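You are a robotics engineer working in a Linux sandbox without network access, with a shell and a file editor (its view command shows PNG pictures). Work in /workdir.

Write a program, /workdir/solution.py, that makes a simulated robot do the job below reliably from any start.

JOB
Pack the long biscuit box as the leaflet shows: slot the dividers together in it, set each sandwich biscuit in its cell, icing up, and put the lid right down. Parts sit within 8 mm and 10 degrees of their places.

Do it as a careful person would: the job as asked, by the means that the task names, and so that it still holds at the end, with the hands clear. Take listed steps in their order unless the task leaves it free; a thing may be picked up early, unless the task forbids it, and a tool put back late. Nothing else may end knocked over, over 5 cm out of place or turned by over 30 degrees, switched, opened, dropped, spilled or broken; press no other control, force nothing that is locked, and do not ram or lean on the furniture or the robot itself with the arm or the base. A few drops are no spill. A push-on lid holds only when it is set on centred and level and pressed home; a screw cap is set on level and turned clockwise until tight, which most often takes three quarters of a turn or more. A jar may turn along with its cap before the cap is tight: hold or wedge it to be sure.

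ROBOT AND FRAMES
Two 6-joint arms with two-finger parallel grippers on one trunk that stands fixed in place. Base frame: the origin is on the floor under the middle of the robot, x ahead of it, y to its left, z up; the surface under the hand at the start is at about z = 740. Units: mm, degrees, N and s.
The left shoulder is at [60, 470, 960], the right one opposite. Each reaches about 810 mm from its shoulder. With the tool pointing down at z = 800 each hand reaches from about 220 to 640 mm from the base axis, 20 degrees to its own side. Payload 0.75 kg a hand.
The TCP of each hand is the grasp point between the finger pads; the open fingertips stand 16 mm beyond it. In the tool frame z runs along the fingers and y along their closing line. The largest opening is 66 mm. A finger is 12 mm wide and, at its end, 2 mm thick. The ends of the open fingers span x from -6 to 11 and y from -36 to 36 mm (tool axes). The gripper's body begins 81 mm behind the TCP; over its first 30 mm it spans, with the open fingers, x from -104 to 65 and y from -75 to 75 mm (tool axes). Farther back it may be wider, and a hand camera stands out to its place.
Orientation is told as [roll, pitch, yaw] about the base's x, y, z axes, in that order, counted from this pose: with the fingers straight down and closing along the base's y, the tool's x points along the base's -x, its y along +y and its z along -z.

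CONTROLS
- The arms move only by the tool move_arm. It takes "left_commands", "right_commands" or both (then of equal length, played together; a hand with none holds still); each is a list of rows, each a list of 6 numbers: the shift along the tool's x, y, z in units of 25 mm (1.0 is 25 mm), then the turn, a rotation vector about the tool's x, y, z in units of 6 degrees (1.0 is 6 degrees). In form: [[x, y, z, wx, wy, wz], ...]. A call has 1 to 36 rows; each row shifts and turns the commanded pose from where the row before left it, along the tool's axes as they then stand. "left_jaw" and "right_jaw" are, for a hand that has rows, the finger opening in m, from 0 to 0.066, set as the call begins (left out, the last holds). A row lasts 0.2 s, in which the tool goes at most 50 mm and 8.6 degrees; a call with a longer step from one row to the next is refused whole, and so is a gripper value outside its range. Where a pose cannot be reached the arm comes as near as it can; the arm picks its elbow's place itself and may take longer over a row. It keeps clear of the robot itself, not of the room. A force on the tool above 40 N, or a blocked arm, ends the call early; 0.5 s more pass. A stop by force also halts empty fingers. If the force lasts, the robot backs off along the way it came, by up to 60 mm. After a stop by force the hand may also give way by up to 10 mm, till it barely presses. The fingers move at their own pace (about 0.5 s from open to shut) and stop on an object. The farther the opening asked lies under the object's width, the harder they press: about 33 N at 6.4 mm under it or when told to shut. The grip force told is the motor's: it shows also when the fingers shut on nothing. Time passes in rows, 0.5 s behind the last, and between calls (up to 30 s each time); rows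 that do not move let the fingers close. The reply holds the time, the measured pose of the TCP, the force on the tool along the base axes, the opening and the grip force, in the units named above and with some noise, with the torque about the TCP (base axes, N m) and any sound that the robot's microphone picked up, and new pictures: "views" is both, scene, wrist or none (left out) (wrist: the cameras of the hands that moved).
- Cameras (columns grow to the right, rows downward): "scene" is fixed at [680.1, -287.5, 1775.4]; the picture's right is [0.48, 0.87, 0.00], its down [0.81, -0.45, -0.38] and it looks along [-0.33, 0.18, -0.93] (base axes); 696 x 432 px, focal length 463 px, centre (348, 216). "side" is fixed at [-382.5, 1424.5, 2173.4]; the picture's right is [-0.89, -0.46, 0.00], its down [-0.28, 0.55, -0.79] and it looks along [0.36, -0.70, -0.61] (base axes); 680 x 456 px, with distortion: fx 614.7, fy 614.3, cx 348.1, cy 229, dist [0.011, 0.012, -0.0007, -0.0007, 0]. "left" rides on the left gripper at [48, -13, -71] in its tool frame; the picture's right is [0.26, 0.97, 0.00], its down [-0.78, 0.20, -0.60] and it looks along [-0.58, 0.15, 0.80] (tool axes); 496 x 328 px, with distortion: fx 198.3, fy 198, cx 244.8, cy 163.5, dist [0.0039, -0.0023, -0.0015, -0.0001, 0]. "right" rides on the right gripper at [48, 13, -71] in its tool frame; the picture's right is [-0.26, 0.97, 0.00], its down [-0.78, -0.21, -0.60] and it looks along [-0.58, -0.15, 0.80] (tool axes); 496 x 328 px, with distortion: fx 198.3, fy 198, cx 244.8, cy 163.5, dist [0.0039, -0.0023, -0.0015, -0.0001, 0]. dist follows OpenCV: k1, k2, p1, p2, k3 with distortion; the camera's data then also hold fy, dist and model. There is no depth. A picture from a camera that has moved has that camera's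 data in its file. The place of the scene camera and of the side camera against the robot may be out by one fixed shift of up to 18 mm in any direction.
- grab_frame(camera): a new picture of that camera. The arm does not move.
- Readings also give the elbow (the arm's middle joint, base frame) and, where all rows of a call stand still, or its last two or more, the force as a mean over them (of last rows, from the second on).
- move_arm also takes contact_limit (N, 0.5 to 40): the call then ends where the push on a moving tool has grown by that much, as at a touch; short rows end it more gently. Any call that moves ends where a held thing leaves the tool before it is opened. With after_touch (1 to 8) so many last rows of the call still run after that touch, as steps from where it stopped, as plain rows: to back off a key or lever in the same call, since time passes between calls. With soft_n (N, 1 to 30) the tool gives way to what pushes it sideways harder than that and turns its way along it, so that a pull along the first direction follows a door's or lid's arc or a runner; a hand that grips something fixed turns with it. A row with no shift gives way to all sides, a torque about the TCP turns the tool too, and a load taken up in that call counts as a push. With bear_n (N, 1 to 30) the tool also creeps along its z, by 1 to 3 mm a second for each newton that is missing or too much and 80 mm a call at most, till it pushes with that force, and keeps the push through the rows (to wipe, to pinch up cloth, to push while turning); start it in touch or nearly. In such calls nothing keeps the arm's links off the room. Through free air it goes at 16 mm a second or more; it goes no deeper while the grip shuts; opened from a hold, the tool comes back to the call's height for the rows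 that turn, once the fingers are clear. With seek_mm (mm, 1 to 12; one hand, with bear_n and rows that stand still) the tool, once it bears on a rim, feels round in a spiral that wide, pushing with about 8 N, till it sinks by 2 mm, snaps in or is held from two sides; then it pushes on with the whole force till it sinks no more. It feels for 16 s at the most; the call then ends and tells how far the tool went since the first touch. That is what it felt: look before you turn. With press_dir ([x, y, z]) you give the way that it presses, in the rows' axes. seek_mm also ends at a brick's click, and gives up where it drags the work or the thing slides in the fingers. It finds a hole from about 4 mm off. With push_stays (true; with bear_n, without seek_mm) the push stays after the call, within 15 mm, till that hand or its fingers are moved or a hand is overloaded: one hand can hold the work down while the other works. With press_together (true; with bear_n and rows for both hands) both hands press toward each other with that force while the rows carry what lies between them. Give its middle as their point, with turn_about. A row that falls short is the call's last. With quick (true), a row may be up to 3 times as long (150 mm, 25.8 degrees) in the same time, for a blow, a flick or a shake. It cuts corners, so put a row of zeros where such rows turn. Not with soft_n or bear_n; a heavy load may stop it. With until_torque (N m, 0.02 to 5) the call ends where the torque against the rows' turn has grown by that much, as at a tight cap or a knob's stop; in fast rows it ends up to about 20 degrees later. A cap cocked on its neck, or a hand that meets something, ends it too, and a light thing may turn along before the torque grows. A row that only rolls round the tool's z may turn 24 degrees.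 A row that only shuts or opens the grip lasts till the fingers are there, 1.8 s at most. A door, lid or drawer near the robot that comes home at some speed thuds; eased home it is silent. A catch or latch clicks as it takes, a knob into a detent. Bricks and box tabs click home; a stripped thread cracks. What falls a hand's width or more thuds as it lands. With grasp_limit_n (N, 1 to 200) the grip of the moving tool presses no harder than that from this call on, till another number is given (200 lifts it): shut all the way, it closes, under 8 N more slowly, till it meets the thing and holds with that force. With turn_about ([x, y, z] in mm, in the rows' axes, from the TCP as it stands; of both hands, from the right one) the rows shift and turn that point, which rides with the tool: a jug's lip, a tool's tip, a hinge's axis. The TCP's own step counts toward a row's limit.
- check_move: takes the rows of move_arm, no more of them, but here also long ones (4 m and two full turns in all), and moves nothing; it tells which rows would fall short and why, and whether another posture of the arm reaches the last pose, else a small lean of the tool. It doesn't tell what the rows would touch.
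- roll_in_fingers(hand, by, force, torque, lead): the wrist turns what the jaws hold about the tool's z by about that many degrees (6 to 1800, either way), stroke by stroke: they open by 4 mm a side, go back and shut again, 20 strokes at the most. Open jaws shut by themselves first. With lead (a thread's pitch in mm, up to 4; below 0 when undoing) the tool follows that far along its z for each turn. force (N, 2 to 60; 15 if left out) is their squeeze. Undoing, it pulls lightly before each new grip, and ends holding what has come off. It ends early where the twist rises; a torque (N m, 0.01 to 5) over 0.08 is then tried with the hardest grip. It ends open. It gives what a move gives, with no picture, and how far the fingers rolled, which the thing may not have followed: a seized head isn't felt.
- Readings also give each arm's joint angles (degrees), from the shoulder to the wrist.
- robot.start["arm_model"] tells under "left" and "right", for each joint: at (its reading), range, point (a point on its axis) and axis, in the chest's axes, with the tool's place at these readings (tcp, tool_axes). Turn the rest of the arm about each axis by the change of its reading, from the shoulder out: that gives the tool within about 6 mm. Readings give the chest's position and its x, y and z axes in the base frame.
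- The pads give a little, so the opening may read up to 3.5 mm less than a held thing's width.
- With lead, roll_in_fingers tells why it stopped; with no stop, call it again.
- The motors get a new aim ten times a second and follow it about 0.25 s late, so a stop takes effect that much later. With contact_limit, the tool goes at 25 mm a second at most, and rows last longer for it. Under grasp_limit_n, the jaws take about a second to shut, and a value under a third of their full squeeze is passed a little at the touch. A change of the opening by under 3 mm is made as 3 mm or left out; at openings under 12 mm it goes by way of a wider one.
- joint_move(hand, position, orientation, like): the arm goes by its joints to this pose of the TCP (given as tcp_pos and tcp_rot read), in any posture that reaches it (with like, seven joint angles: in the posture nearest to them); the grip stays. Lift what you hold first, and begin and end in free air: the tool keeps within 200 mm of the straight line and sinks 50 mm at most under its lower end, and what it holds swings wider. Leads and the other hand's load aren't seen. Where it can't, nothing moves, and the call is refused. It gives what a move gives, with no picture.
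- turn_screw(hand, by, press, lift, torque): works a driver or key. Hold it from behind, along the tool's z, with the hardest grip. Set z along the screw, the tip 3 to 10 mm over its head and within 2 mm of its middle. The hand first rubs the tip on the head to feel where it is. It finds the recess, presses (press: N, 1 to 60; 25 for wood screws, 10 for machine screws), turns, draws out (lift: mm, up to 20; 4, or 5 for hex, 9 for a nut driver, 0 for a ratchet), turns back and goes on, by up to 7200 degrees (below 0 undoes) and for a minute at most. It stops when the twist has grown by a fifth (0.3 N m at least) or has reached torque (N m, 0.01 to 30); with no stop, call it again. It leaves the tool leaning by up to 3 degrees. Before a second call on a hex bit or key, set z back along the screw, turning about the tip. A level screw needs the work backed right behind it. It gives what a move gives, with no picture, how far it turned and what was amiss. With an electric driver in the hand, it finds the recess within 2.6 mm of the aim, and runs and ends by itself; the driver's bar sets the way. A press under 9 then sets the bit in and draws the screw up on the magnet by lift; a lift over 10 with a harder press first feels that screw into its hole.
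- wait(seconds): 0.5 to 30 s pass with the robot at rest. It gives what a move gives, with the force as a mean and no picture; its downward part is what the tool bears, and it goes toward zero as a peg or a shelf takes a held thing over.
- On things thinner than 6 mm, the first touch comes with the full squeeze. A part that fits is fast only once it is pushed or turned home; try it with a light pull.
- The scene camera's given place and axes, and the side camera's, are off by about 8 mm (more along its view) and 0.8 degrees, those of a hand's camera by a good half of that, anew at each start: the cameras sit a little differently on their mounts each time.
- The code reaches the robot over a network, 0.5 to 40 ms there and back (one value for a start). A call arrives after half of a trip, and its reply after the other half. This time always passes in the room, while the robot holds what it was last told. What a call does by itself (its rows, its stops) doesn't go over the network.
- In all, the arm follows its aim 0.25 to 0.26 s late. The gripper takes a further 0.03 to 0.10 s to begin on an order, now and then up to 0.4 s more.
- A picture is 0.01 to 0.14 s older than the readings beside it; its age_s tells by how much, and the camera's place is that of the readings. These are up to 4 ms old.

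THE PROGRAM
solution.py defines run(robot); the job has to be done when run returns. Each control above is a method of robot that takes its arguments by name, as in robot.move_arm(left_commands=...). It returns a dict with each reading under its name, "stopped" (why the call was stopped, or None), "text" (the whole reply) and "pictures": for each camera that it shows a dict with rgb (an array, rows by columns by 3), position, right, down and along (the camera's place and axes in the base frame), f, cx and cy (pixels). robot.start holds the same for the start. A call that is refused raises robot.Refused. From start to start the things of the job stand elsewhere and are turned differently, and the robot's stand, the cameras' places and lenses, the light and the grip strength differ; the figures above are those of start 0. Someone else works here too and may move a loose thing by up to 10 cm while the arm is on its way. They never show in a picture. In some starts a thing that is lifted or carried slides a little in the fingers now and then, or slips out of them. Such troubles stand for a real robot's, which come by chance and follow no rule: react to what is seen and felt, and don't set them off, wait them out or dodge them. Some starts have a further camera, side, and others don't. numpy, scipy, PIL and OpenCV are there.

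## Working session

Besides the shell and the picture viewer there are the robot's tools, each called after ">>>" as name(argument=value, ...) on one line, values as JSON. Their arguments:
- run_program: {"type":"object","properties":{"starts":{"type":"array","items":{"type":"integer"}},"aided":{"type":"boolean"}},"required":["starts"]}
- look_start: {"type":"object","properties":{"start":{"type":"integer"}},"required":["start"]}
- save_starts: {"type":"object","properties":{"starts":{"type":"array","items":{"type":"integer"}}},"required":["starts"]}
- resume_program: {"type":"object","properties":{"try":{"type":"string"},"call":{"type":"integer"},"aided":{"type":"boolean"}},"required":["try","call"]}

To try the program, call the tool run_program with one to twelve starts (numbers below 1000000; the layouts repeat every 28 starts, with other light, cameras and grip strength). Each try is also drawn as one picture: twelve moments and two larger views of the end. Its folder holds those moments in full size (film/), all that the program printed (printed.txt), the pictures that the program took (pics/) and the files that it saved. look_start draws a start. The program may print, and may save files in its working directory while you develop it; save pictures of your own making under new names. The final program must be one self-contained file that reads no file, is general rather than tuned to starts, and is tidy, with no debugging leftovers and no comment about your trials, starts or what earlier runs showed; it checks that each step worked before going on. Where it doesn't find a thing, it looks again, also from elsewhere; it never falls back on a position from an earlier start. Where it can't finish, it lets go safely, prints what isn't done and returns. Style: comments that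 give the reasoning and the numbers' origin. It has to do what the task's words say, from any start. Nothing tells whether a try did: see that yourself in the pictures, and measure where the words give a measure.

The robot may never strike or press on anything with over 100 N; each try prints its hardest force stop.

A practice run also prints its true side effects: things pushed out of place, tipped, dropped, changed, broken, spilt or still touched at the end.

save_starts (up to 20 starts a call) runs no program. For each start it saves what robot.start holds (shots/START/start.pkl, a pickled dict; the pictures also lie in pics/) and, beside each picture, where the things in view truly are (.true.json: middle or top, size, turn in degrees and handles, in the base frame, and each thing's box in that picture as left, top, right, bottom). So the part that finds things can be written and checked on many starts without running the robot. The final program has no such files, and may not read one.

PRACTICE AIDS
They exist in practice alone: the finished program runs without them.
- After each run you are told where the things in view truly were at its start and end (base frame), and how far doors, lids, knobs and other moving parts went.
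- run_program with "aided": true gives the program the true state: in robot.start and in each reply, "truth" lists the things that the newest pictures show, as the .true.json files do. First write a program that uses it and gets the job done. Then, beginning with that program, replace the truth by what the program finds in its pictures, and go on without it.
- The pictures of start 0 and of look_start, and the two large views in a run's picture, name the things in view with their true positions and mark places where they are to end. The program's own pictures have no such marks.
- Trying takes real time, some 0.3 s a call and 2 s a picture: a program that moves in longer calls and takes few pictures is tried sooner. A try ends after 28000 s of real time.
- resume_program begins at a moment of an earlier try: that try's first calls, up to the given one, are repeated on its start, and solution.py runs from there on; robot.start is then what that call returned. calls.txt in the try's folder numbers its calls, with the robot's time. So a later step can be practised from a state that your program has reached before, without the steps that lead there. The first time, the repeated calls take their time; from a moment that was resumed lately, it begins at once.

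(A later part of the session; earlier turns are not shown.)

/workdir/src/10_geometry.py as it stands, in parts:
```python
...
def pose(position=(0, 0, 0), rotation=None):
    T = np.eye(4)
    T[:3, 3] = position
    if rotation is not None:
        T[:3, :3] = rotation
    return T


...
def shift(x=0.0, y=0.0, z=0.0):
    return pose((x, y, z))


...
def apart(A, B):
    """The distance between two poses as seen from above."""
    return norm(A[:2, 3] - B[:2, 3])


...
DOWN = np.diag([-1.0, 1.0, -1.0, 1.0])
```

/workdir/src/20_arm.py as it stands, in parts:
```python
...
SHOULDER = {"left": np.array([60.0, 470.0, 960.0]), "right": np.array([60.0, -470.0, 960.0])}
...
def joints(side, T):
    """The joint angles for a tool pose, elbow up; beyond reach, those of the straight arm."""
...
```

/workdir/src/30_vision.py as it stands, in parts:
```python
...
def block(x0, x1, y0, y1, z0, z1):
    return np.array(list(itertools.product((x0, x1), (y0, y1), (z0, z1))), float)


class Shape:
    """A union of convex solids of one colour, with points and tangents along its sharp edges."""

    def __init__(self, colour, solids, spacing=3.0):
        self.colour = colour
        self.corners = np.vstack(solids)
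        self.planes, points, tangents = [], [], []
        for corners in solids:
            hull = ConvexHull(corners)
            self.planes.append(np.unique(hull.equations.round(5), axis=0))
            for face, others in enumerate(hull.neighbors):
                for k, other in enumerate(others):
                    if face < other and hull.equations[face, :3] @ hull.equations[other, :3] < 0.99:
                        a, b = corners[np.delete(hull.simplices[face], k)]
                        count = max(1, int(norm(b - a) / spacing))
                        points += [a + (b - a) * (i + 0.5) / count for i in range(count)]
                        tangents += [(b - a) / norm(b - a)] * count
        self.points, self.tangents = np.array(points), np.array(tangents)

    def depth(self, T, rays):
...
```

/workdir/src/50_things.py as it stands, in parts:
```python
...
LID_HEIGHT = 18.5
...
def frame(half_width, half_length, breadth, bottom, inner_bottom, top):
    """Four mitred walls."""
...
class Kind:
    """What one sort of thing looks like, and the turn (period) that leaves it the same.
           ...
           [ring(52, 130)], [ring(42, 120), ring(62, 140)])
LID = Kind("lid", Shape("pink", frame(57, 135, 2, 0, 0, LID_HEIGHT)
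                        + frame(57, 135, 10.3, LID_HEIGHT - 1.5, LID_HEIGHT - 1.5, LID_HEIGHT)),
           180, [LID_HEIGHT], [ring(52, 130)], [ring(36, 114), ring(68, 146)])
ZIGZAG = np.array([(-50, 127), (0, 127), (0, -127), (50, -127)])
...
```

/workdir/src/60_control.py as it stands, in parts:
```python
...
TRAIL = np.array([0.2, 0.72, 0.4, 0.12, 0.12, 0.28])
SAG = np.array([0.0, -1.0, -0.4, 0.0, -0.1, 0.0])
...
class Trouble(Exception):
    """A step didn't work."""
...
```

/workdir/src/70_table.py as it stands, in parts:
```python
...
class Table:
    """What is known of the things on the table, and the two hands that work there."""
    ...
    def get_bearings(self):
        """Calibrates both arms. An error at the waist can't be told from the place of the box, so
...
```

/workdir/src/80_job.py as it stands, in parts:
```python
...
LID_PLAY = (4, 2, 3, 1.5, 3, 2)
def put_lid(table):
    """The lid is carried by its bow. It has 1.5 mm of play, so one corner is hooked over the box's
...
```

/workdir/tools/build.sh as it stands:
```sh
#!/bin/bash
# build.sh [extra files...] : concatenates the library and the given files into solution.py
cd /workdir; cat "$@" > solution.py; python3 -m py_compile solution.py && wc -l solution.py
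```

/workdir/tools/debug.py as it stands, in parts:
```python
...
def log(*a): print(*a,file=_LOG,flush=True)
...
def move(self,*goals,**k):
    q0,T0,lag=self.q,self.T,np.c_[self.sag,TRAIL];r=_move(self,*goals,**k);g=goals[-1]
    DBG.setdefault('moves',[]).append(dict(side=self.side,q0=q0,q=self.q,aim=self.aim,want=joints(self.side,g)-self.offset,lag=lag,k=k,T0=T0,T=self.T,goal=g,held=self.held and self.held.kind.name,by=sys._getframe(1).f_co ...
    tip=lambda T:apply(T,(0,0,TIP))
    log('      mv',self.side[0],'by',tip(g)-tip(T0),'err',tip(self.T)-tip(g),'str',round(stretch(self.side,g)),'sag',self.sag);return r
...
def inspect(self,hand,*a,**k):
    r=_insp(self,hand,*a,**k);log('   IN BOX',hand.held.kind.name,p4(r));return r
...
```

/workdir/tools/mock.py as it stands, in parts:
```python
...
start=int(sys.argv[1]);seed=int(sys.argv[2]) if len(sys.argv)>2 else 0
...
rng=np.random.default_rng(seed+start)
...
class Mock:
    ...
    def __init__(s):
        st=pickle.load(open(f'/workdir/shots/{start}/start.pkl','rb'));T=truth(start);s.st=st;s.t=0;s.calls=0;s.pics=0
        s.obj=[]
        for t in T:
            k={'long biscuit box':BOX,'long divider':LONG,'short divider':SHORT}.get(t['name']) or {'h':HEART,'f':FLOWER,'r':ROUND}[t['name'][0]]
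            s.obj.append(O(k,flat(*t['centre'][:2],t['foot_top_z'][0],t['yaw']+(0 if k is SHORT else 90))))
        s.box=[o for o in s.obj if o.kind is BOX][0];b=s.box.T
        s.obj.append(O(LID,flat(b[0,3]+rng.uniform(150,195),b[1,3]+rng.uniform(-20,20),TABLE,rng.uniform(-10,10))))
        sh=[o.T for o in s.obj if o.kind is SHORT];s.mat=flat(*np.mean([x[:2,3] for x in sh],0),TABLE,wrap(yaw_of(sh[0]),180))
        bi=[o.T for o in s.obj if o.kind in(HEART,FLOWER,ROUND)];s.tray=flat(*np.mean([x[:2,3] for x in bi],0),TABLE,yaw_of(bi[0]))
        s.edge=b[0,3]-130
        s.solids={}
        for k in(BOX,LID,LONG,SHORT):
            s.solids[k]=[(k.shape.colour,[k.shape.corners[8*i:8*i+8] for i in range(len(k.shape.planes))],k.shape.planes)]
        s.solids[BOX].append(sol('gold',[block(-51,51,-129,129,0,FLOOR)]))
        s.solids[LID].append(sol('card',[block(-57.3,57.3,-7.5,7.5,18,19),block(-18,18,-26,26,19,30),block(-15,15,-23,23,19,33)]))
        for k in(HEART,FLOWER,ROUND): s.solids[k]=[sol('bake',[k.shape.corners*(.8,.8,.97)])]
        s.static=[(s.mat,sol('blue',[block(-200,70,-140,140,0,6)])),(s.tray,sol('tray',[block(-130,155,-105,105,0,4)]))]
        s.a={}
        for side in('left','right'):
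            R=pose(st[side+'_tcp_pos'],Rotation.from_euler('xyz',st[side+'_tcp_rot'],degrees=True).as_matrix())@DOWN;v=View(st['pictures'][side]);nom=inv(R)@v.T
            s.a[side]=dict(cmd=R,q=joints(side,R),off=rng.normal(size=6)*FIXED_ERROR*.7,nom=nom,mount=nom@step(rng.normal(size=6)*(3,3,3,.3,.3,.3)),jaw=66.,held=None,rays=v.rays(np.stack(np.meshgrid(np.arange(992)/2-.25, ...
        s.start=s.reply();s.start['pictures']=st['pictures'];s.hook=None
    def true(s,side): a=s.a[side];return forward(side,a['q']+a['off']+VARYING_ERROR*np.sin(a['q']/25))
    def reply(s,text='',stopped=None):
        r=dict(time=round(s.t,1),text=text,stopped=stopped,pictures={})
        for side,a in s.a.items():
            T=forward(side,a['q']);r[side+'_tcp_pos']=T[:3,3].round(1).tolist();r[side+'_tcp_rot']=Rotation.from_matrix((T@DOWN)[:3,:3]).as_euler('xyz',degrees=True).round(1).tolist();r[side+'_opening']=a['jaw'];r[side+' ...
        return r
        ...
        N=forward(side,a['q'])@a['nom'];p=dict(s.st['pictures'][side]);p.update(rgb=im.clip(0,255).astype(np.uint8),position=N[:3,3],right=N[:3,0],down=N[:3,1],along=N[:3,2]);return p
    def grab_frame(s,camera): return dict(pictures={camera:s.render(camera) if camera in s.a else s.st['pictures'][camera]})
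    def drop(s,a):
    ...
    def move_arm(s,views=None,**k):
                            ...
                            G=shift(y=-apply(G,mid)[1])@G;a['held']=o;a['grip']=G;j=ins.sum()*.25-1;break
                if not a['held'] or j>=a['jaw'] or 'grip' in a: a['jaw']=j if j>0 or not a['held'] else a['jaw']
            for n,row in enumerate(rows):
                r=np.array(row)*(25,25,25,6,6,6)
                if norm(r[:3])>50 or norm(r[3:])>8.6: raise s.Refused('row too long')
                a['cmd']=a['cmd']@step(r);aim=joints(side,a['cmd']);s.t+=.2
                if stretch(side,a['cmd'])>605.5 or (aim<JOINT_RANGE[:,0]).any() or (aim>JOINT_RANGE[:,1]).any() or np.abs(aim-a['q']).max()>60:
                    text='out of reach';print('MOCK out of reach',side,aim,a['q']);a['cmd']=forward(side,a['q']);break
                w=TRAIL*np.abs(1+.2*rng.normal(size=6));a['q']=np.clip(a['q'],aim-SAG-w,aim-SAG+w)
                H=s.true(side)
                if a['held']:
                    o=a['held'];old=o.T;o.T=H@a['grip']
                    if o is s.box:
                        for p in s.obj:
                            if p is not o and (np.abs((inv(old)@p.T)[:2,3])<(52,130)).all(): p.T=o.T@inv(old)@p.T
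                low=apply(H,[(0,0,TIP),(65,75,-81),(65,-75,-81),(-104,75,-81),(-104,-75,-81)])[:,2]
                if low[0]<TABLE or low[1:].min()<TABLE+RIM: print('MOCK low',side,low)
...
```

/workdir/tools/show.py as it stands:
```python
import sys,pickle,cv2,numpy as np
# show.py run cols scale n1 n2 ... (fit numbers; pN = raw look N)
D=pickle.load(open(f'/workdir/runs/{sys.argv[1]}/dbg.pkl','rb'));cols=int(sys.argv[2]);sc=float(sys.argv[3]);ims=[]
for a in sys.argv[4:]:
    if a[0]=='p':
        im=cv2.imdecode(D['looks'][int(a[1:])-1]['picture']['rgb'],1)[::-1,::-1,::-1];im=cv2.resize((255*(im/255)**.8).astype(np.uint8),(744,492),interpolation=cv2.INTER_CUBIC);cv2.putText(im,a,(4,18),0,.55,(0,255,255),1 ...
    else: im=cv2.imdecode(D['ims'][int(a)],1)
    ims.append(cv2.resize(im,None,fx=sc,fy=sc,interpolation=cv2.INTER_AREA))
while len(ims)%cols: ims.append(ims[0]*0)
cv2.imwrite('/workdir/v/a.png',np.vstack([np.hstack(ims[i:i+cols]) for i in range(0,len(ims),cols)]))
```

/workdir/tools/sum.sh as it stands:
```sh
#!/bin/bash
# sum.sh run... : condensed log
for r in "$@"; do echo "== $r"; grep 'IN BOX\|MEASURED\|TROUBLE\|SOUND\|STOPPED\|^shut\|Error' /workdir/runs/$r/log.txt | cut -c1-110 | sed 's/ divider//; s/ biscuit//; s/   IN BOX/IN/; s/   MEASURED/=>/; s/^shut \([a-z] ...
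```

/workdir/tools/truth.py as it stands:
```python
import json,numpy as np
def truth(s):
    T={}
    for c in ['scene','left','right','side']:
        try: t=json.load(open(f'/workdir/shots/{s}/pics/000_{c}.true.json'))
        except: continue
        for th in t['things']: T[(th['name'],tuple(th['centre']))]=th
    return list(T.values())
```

View /workdir/v/a.png

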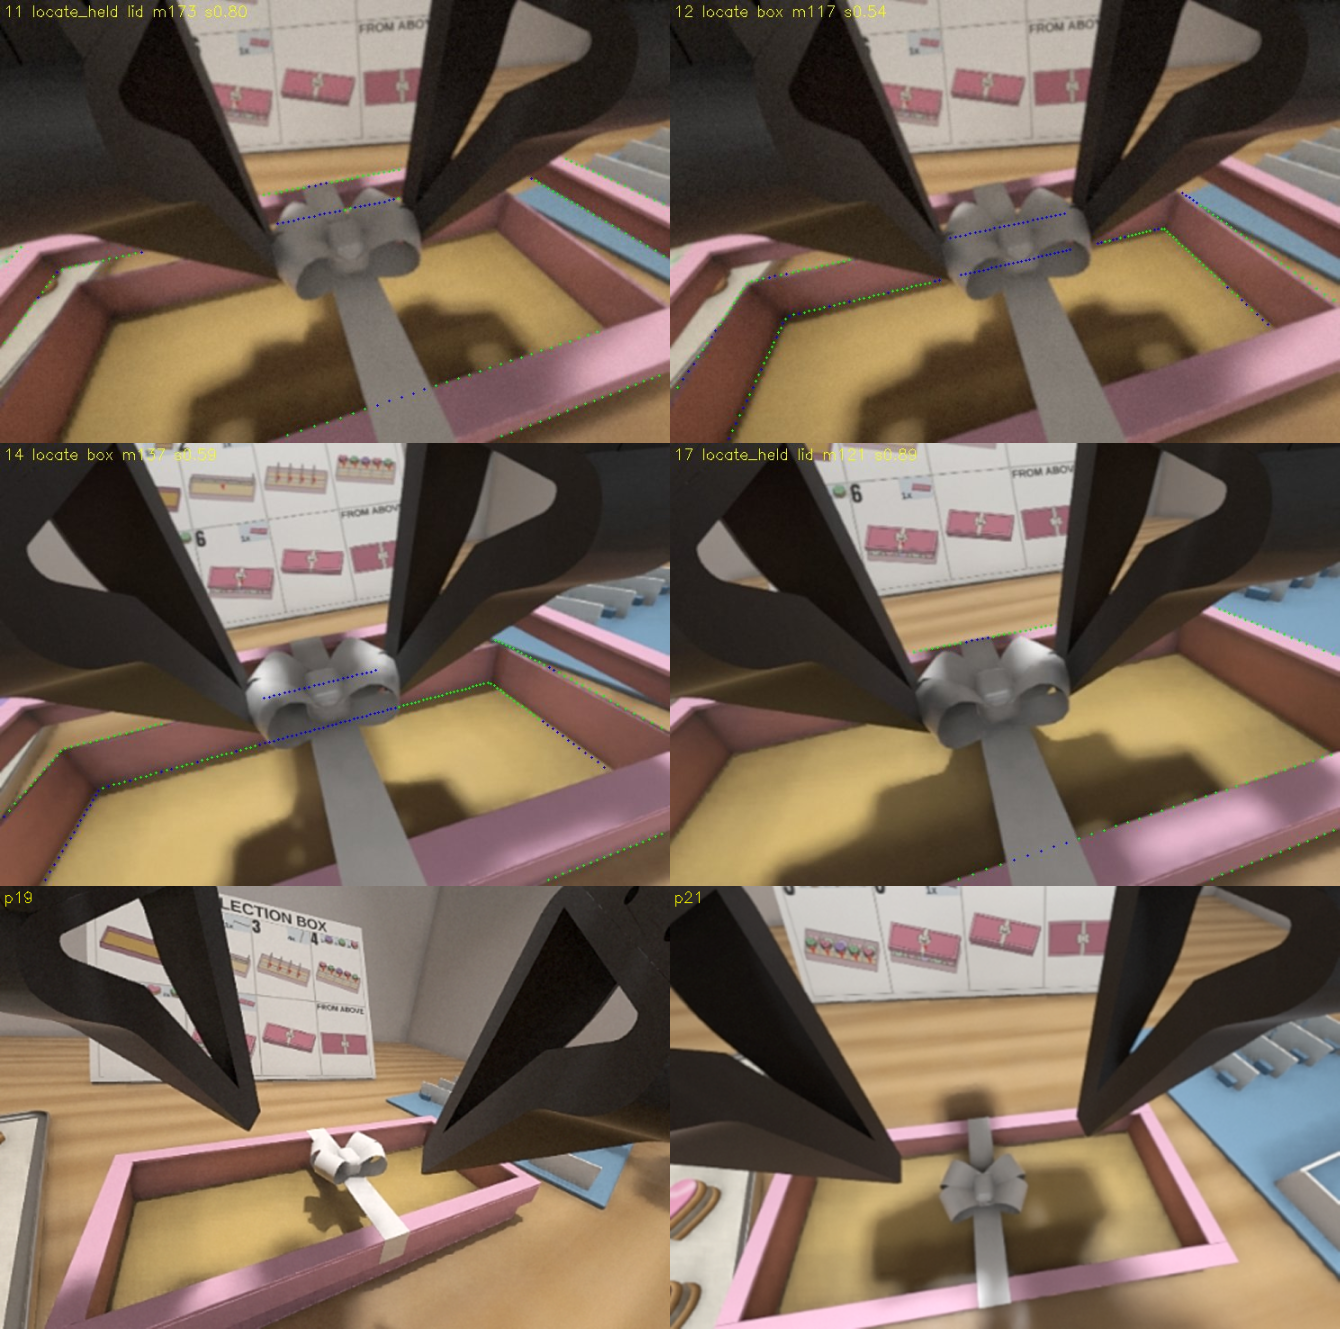

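```bash
cd /workdir && python3 - <<'EOF'
p='/workdir/src/30_vision.py';s=open(p).read()
s=s.replace('''    """A union of convex solids of one colour, with points and tangents along its sharp edges."""

    def __init__(self, colour, solids, spacing=3.0):
        self.colour = colour
        self.corners = np.vstack(solids)
        self.planes, points, tangents = [], [], []
        for corners in solids:
            hull = ConvexHull(corners)
            self.planes.append(np.unique(hull.equations.round(5), axis=0))
''','''    """A union of convex solids of one colour, with points and tangents along its sharp edges.
    Its trimmings are further solids, which only block the view."""

    def __init__(self, colour, solids, trimmings=(), spacing=3.0):
        self.colour = colour
        self.corners = np.vstack(solids)
        self.planes = [np.unique(ConvexHull(corners).equations.round(5), axis=0) for corners in (*solids, *trimmings)]
        points, tangents = [], []
        for corners in solids:
            hull = ConvexHull(corners)
''')
open(p,'w').write(s)
p='/workdir/src/50_things.py';s=open(p).read()
s=s.replace('''LID = Kind("lid", Shape("pink", frame(57, 135, 2, 0, 0, LID_HEIGHT)
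                        + frame(57, 135, 10.3, LID_HEIGHT - 1.5, LID_HEIGHT - 1.5, LID_HEIGHT)),
''','''RIBBON = [block(-57, 57, -8, 8, LID_HEIGHT, LID_HEIGHT + 1), block(-19, 19, -25, 25, LID_HEIGHT, LID_HEIGHT + 15)]
LID = Kind("lid", Shape("pink", frame(57, 135, 2, 0, 0, LID_HEIGHT)
                        + frame(57, 135, 10.3, LID_HEIGHT - 1.5, LID_HEIGHT - 1.5, LID_HEIGHT), RIBBON),
''')
open(p,'w').write(s)
p='/workdir/tools/mock.py';s=open(p).read()
s=s.replace("[k.shape.corners[8*i:8*i+8] for i in range(len(k.shape.planes))],k.shape.planes)","[k.shape.corners[8*i:8*i+8] for i in range(len(k.shape.corners)//8)],k.shape.planes)")
s=s.replace("    def grab_frame","""    def joint_move(s,hand,position,orientation,like=None):
        a=s.a[hand];a['cmd']=pose(position)@DOWN;a['q']=joints(hand,a['cmd'])-SAG*.5;return s.reply()
    def grab_frame""")
s=s.replace("s.start['pictures']=st['pictures']","s.start['pictures']=st['pictures'];s.start['left_joint angles']=s.start['right_joint angles']=[0]*7")
s=s.replace("w=TRAIL*np.abs(1+.2*rng.normal(size=6));a['q']=np.clip(a['q'],aim-SAG-w,aim-SAG+w)","ld=np.ones(6);ld[1]=apart(a['cmd'],pose(SHOULDER[side]))/480;w=ld*TRAIL*np.abs(1+.2*rng.normal(size=6));a['q']=np.clip(a['q'],aim-SAG*ld-w,aim-SAG*ld+w)")
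open(p,'w').write(s)
EOF
cat > tools/e15.py <<'EOF'
def run(robot):
    W=Table(robot);L,R=W.left,W.right
    W.get_bearings()
    lg=W.let_go
    def let_go(hand,opening,rest):
        T=hand.T
        for d in (10,20,30,40):
            hand.move(shift(z=-d)@T,pace=2,touching=True);log('PRESS',d,hand.reply['right_contact_force'],hand.reply['stopped']);W.inspect(hand,LID_PLAY,False)
        hand.move(T,pace=3,touching=True);W.inspect(hand,LID_PLAY,False)
        hand.move(shift(z=30)@T,pace=3,touching=True);log('LIFT',hand.reply['right_contact_force']);W.inspect(hand,LID_PLAY,False)
        raise Trouble('end')
    W.let_go=let_go
    put_lid(W)
EOF
tools/build.sh src/[1-8]*.py tools/e15.py tools/debug.py
```

```text
1323 solution.py
```

>>> run_program(starts=[20])

```text
start 20: the program ran to its end; ended at 98 s after 54 calls; force stops 1, the hardest at 40 N; side effects: gb lid is still touched; picture: runs/023_start20/film.png
truly, at the start (base frame, mm): long biscuit box middle [391.0, -104.0, 757.0], turned -82.0 degrees; long divider middle [357.0, -459.0, 759.0], turned -70.0 degrees; short divider middle [454.0, -344.0, 759.0], turned 20.0 degrees; short divider middle [471.0, -391.0, 759.0], turned 20.0 degrees; short divider middle [488.0, -438.0, 759.0], turned 20.0 degrees; short divider middle [505.0, -485.0, 759.0], turned 20.0 degrees; heart sandwich biscuit middle [388.0, 106.0, 754.0], turned -93.0 degrees; flower sandwich biscuit middle [329.0, 241.0, 754.0], turned -93.0 degrees; round sandwich biscuit middle [523.0, 166.0, 754.0], turned -93.0 degrees; heart sandwich biscuit middle [395.0, 238.0, 754.0], turned -93.0 degrees; flower sandwich biscuit middle [454.0, 103.0, 754.0], turned -93.0 degrees; flower sandwich biscuit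 middle [325.0, 175.0, 754.0], turned -93.0 degrees; heart sandwich biscuit middle [460.0, 235.0, 754.0], turned -93.0 degrees; round sandwich biscuit middle [520.0, 100.0, 754.0], turned -93.0 degrees; flower sandwich biscuit middle [391.0, 172.0, 754.0], turned -93.0 degrees; heart sandwich biscuit middle [322.0, 109.0, 754.0], turned -93.0 degrees
truly, at the end (base frame, mm): long biscuit box middle [391.0, -94.0, 757.0], turned -83.0 degrees; long divider middle [357.0, -459.0, 759.0], turned -70.0 degrees; short divider middle [454.0, -344.0, 759.0], turned 20.0 degrees; short divider middle [471.0, -391.0, 759.0], turned 20.0 degrees; short divider middle [488.0, -438.0, 759.0], turned 20.0 degrees; short divider middle [505.0, -485.0, 759.0], turned 20.0 degrees; heart sandwich biscuit middle [388.0, 106.0, 754.0], turned -93.0 degrees; flower sandwich biscuit middle [329.0, 241.0, 754.0], turned -93.0 degrees; round sandwich biscuit middle [523.0, 166.0, 754.0], turned -93.0 degrees; heart sandwich biscuit middle [395.0, 238.0, 754.0], turned -93.0 degrees; flower sandwich biscuit middle [454.0, 103.0, 754.0], turned -93.0 degrees; flower sandwich biscuit middle [325.0, 175.0, 754.0], turned -93.0 degrees; heart sandwich biscuit middle [460.0, 235.0, 754.0], turned -93.0 degrees; round sandwich biscuit middle [520.0, 100.0, 754.0], turned -93.0 degrees; flower sandwich biscuit middle [391.0, 172.0, 754.0], turned -93.0 degrees; heart sandwich biscuit middle [322.0, 109.0, 754.0], turned -93.0 degrees
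Traceback (most recent call last):
  File "solution.py", line 1320, in run
    try: _run(robot)
         ~~~~^^^^^^^
  File "solution.py", line 1243, in run
    put_lid(W)
    ~~~~~~~^^^
  File "solution.py", line 1227, in put_lid
    table.let_go(hand, OPEN, table.box.T @ seat)
    ~~~~~~~~~~~~^^^^^^^^^^^^^^^^^^^^^^^^^^^^^^^^
  File "solution.py", line 1241, in let_go
    raise Trouble('end')
<run_path>.Trouble: end
```

```bash
cd /workdir && sed -n '/^shut/,$p' runs/023_start20/log.txt | cut -c1-130 | grep -v '^look' | sed 's/ sag .*//' | head -60; python3 tools/show.py 023_start20 2 0.9 12 14 p19 p21
```

```text
shut right 45.0 21.8 [544.6 -105.9 762.9] yaw -1.09 tilt 0.23 -15.17
      mv r by [ 0.    0.   49.28] err [-0.37 -0.16 -0.39] str 565
      mv r by [-152.3    -6.42   -2.33] err [ 0.54 -0.6  -0.76] str 450
   fit 11 locate_held lid m168 s0.98 pic 11 [ 2.09 -0.37 -1.35  0.11  0.38 -0.29]
   fit 12 locate box m121 s0.76 pic 11 
      -> box [393.1 -103.0 740.0] yaw 5.89 tilt 0.00 0.00 off [ 0.65 -0.22  0.18 -1.78 -0.26 -2.68]
   IN BOX lid [-7.0 -8.2 46.1] yaw 1.48 tilt 0.72 0.36
      mv r by [-0.06  2.54 -1.41] err [-0.46 -0.74 -0.85] str 438
   fit 13 locate_held lid m171 s0.98 pic 12 [-0.03 -0.12 -0.02 -0.03  0.02  0.02]
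   fit 14 locate box m109 s0.69 pic 12 
      -> box [393.1 -101.8 740.0] yaw 5.64 tilt 0.00 0.00 off [ 0.65 -0.26  0.17 -1.46 -0.26 -2.57]
   IN BOX lid [-6.4 -6.6 43.5] yaw 0.02 tilt 1.99 -3.61
      mv r by [ 0.99  1.68 -7.14] err [ 0.48 -0.33  0.16] str 438
      mv r by [ 6.25  8.53 -0.16] err [-0.62  0.25 -0.32] str 448
   fit 15 locate_held lid m130 s0.95 pic 13 [-0.    0.04 -0.06 -0.08  0.26 -0.02]
   IN BOX lid [2.1 2.4 36.2] yaw 0.17 tilt 1.54 -3.90
      mv r by [  0.99  -0.23 -10.09] err [-1.02  0.52 -0.51] str 462
   fit 16 locate_held lid m124 s0.97 pic 14 [ 0.04  0.58  0.09  0.14 -0.06 -0.  ]
   IN BOX lid [1.1 2.1 25.9] yaw 0.36 tilt -0.51 -0.28
      mv r by [ -0.78  -2.42 -12.49] err [0.83 3.17 5.09] str 458
   fit 17 locate_held lid m124 s0.98 pic 15 [ 0.05  0.49 -0.01 -0.23  0.73  0.06]
   IN BOX lid [1.1 3.6 18.5] yaw 0.17 tilt 0.47 0.10
      mv r by [  0.   0. -10.] err [2.   1.16 9.33] str 459
PRESS 10 [-3.7, -4.0, 15.8] None
   fit 18 locate_held lid m113 s1.00 pic 16 [ 0.05 -0.22 -0.45  0.05  0.85  0.08]
   IN BOX lid [3.3 4.4 18.3] yaw 0.16 tilt 0.46 0.03
      mv r by [ -2.19  -1.21 -19.36] err [ 4.11  3.39 18.5 ] str 458
PRESS 20 [-7.9, -10.9, 25.7] None
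   fit 19 locate_held lid m114 s1.00 pic 17 [ 0.02  0.4  -0.89  0.7   0.58  0.03]
   IN BOX lid [5.2 6.8 18.3] yaw 0.24 tilt 0.34 0.19
      mv r by [ -4.24  -3.45 -28.51] err [ 6.4   5.52 28.34] str 458
PRESS 30 [-10.2, -9.8, 36.3] None
   fit 20 locate_held lid m84 s0.93 pic 18 [-0.04 -0.18  0.86  0.13  0.23 -0.19]
   IN BOX lid [8.2 8.5 17.3] yaw 0.28 tilt 0.57 -0.43
PLAY STOPPED stopped in row 18 (right hand): the force on the tool passed its limit at 40 N (the readings are from after the stop)
      mv r by [ -6.55  -5.46 -38.35] err [ 8.97  8.54 39.46] str 458
PRESS 40 [1.9, 2.2, 2.4] stopped in row 18 (right hand): the force on the tool passed its limit at 40 N (the readings are from aft
   fit 21 locate_held lid m104 s0.93 pic 19 [ 0.17 -0.68 -0.58  0.5   1.38 -0.05]
   IN BOX lid [10.4 10.5 19.0] yaw 0.32 tilt 0.59 0.21
      mv r by [-9.   -8.51  0.43] err [0.69 2.55 9.4 ] str 459
   fit 22 locate_held lid m134 s0.96 pic 20 [-0.    0.5  -0.01  0.07 -0.27  0.04]
   IN BOX lid [0.7 5.4 29.2] yaw 0.05 tilt -0.56 2.34
      mv r by [-0.66 -2.38 20.47] err [ 1.81  3.06 10.28] str 462
LIFT [-0.1, 0.8, -4.7]
   fit 23 locate_held lid m168 s0.97 pic 21 [ 0.06 -0.76 -0.03 -0.16 -0.12  0.02]
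   IN BOX lid [2.2 5.3 60.3] yaw -0.27 tilt -0.13 1.98
TROUBLE end
Traceback (most recent call last):
  File "solution.py", line 1320, in run
    try: _run(robot)
         ~~~~^^^^^^^
  File "solution.py", line 1243, in run
    put_lid(W)
    ~~~~~~~^^^
  File "solution.py", line 1227, in put_lid
    table.let_go(hand, OPEN, table.box.T @ seat)
    ~~~~~~~~~~~~^^^^^^^^^^^^^^^^^^^^^^^^^^^^^^^^
  File "solution.py", line 1241, in let_go
    raise Trouble('end')
<run_path>.Trouble: end
```

View /workdir/v/a.png

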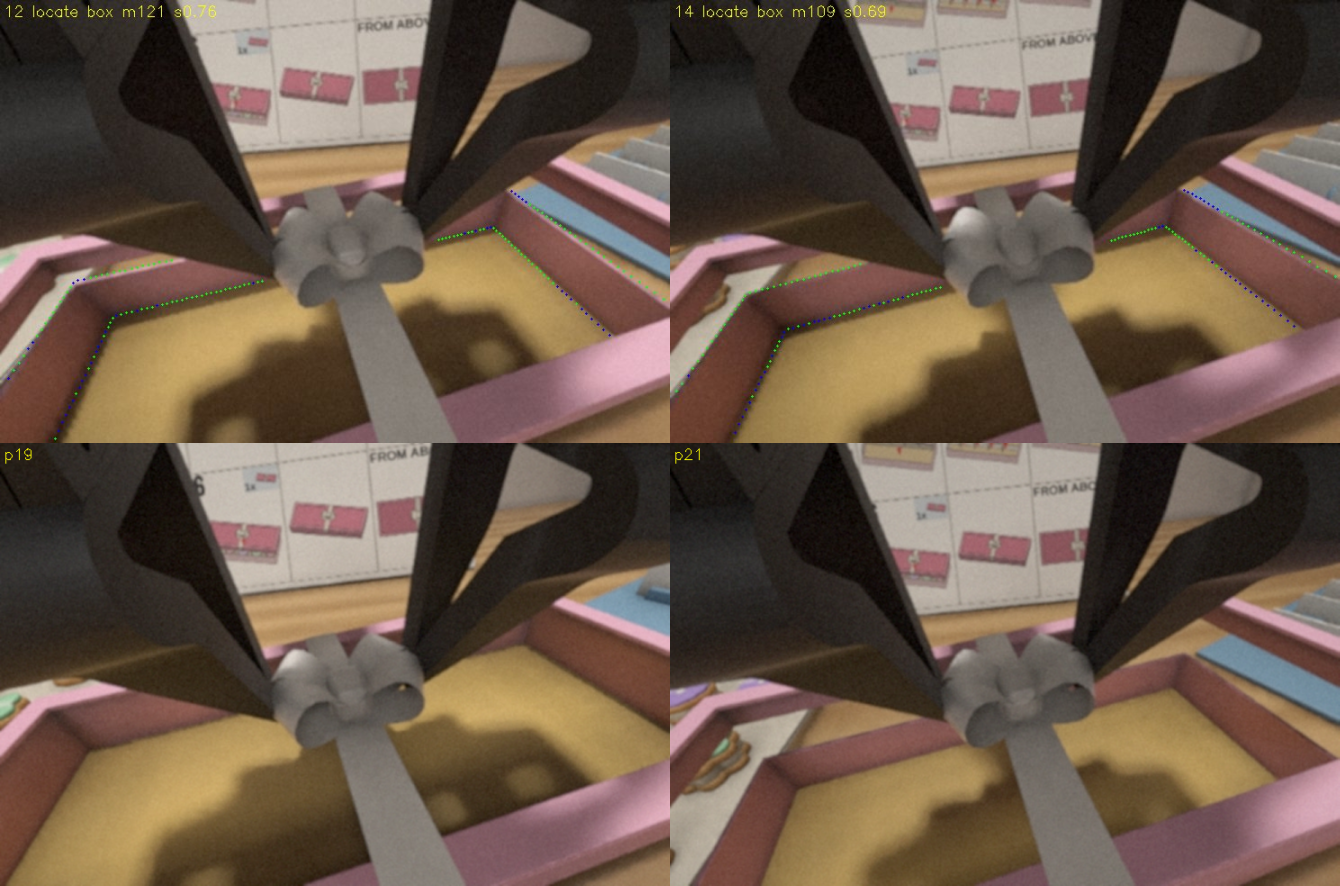

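```bash
cd /workdir && tools/sum.sh 019_start1 | grep -v '^shut' | head -75
```

```text
== 019_start1
IN long [5.4 -24.4 41.8] -2.25 -3.44 -0.09
IN long [5.3 -7.3 51.8] -1.90 -0.13 0.21
IN long [-1.7 -0.7 29.5] -0.29 -3.70 0.28
IN long [-0.2 2.2 25.2] 0.10 0.42 0.34
IN long [-0.6 -0.6 3.1] -0.06 -0.45 0.19
=> long [-0.4 -0.4 4.0] -0.17 -0.13 0.25
IN short [4.3 72.3 46.6] 21.62 -0.92 0.63
IN short [-0.5 76.5 41.7] 22.91 -0.52 0.82
IN short [1.7 78.5 29.2] 0.51 -0.34 -0.73
=> short [-0.7 77.7 3.1] -0.26 0.18 0.28
IN short [4.7 18.9 49.4] 22.00 -1.05 -0.18
IN short [0.5 24.9 49.4] 22.61 -0.28 -0.32
IN short [0.7 27.0 28.1] 0.43 -0.56 -0.70
=> short [-0.3 25.9 3.4] -0.34 0.12 0.10
IN short [2.8 -30.3 48.9] 22.90 -0.48 -0.35
IN short [-0.6 -25.9 27.3] 0.14 0.47 0.21
=> short [-0.9 -27.1 3.2] -0.12 0.32 0.19
IN short [0.0 -78.8 49.4] 22.51 -0.40 -0.69
IN short [0.5 -78.2 27.0] 0.18 0.48 0.06
=> short [-1.4 -79.3 3.0] -0.30 0.68 0.38
IN heart [30.3 107.9 45.7] 2.93 -0.10 -0.10
IN heart [29.2 105.0 47.1] 0.50 -0.42 -0.14
=> heart [27.3 104.3 3.9] -2.39 -0.54 -0.95
IN flower [29.0 49.2 45.2] -0.57 -0.09 -0.43
=> flower [28.3 52.4 4.5] 0.12 -0.03 -0.08
IN round [30.8 1.4 47.5] -0.70 0.61 0.12
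=> round [28.0 0.9 3.4] 1.04 -0.58 -0.33
IN heart [23.0 -51.8 47.9] -0.73 -1.17 -1.12
=> heart [27.6 -57.3 6.0] -0.66 0.77 0.56
IN flower [31.4 -107.0 47.2] -0.14 1.75 1.70
IN flower [26.9 -101.0 46.6] -1.63 1.23 0.13
=> flower [25.0 -104.3 4.2] 1.50 0.01 -0.62
IN flower [-22.8 106.8 41.7] 0.38 0.84 -0.58
IN flower [-24.4 102.4 48.0] -0.36 -0.16 -0.30
=> flower [-26.0 103.8 4.7] -1.15 -0.32 0.04
IN heart [-25.3 54.1 43.9] -1.96 0.33 -0.30
=> heart [-27.7 51.5 3.2] 2.60 0.01 0.23
IN round [-17.7 -1.3 46.2] -0.93 -1.20 -2.00
IN round [-24.7 -0.2 48.6] 0.88 -1.85 -1.06
=> round [-27.4 0.1 3.3] 0.88 -0.35 0.19
IN flower [-18.9 -46.1 43.4] -0.01 -0.10 -0.57
IN flower [-25.2 -54.6 47.7] 0.56 0.15 0.32
=> flower None
IN heart [-26.9 -103.4 48.4] -1.91 -0.61 -1.17
=> heart [-24.5 -101.5 3.4] 2.13 -0.24 0.27
TROUBLE the right arm can't reach [597.  -0. 812.]
TROUBLE the right arm can't reach [597.  -0. 812.]
TROUBLE the right arm can't reach [597.  -0. 812.]
```

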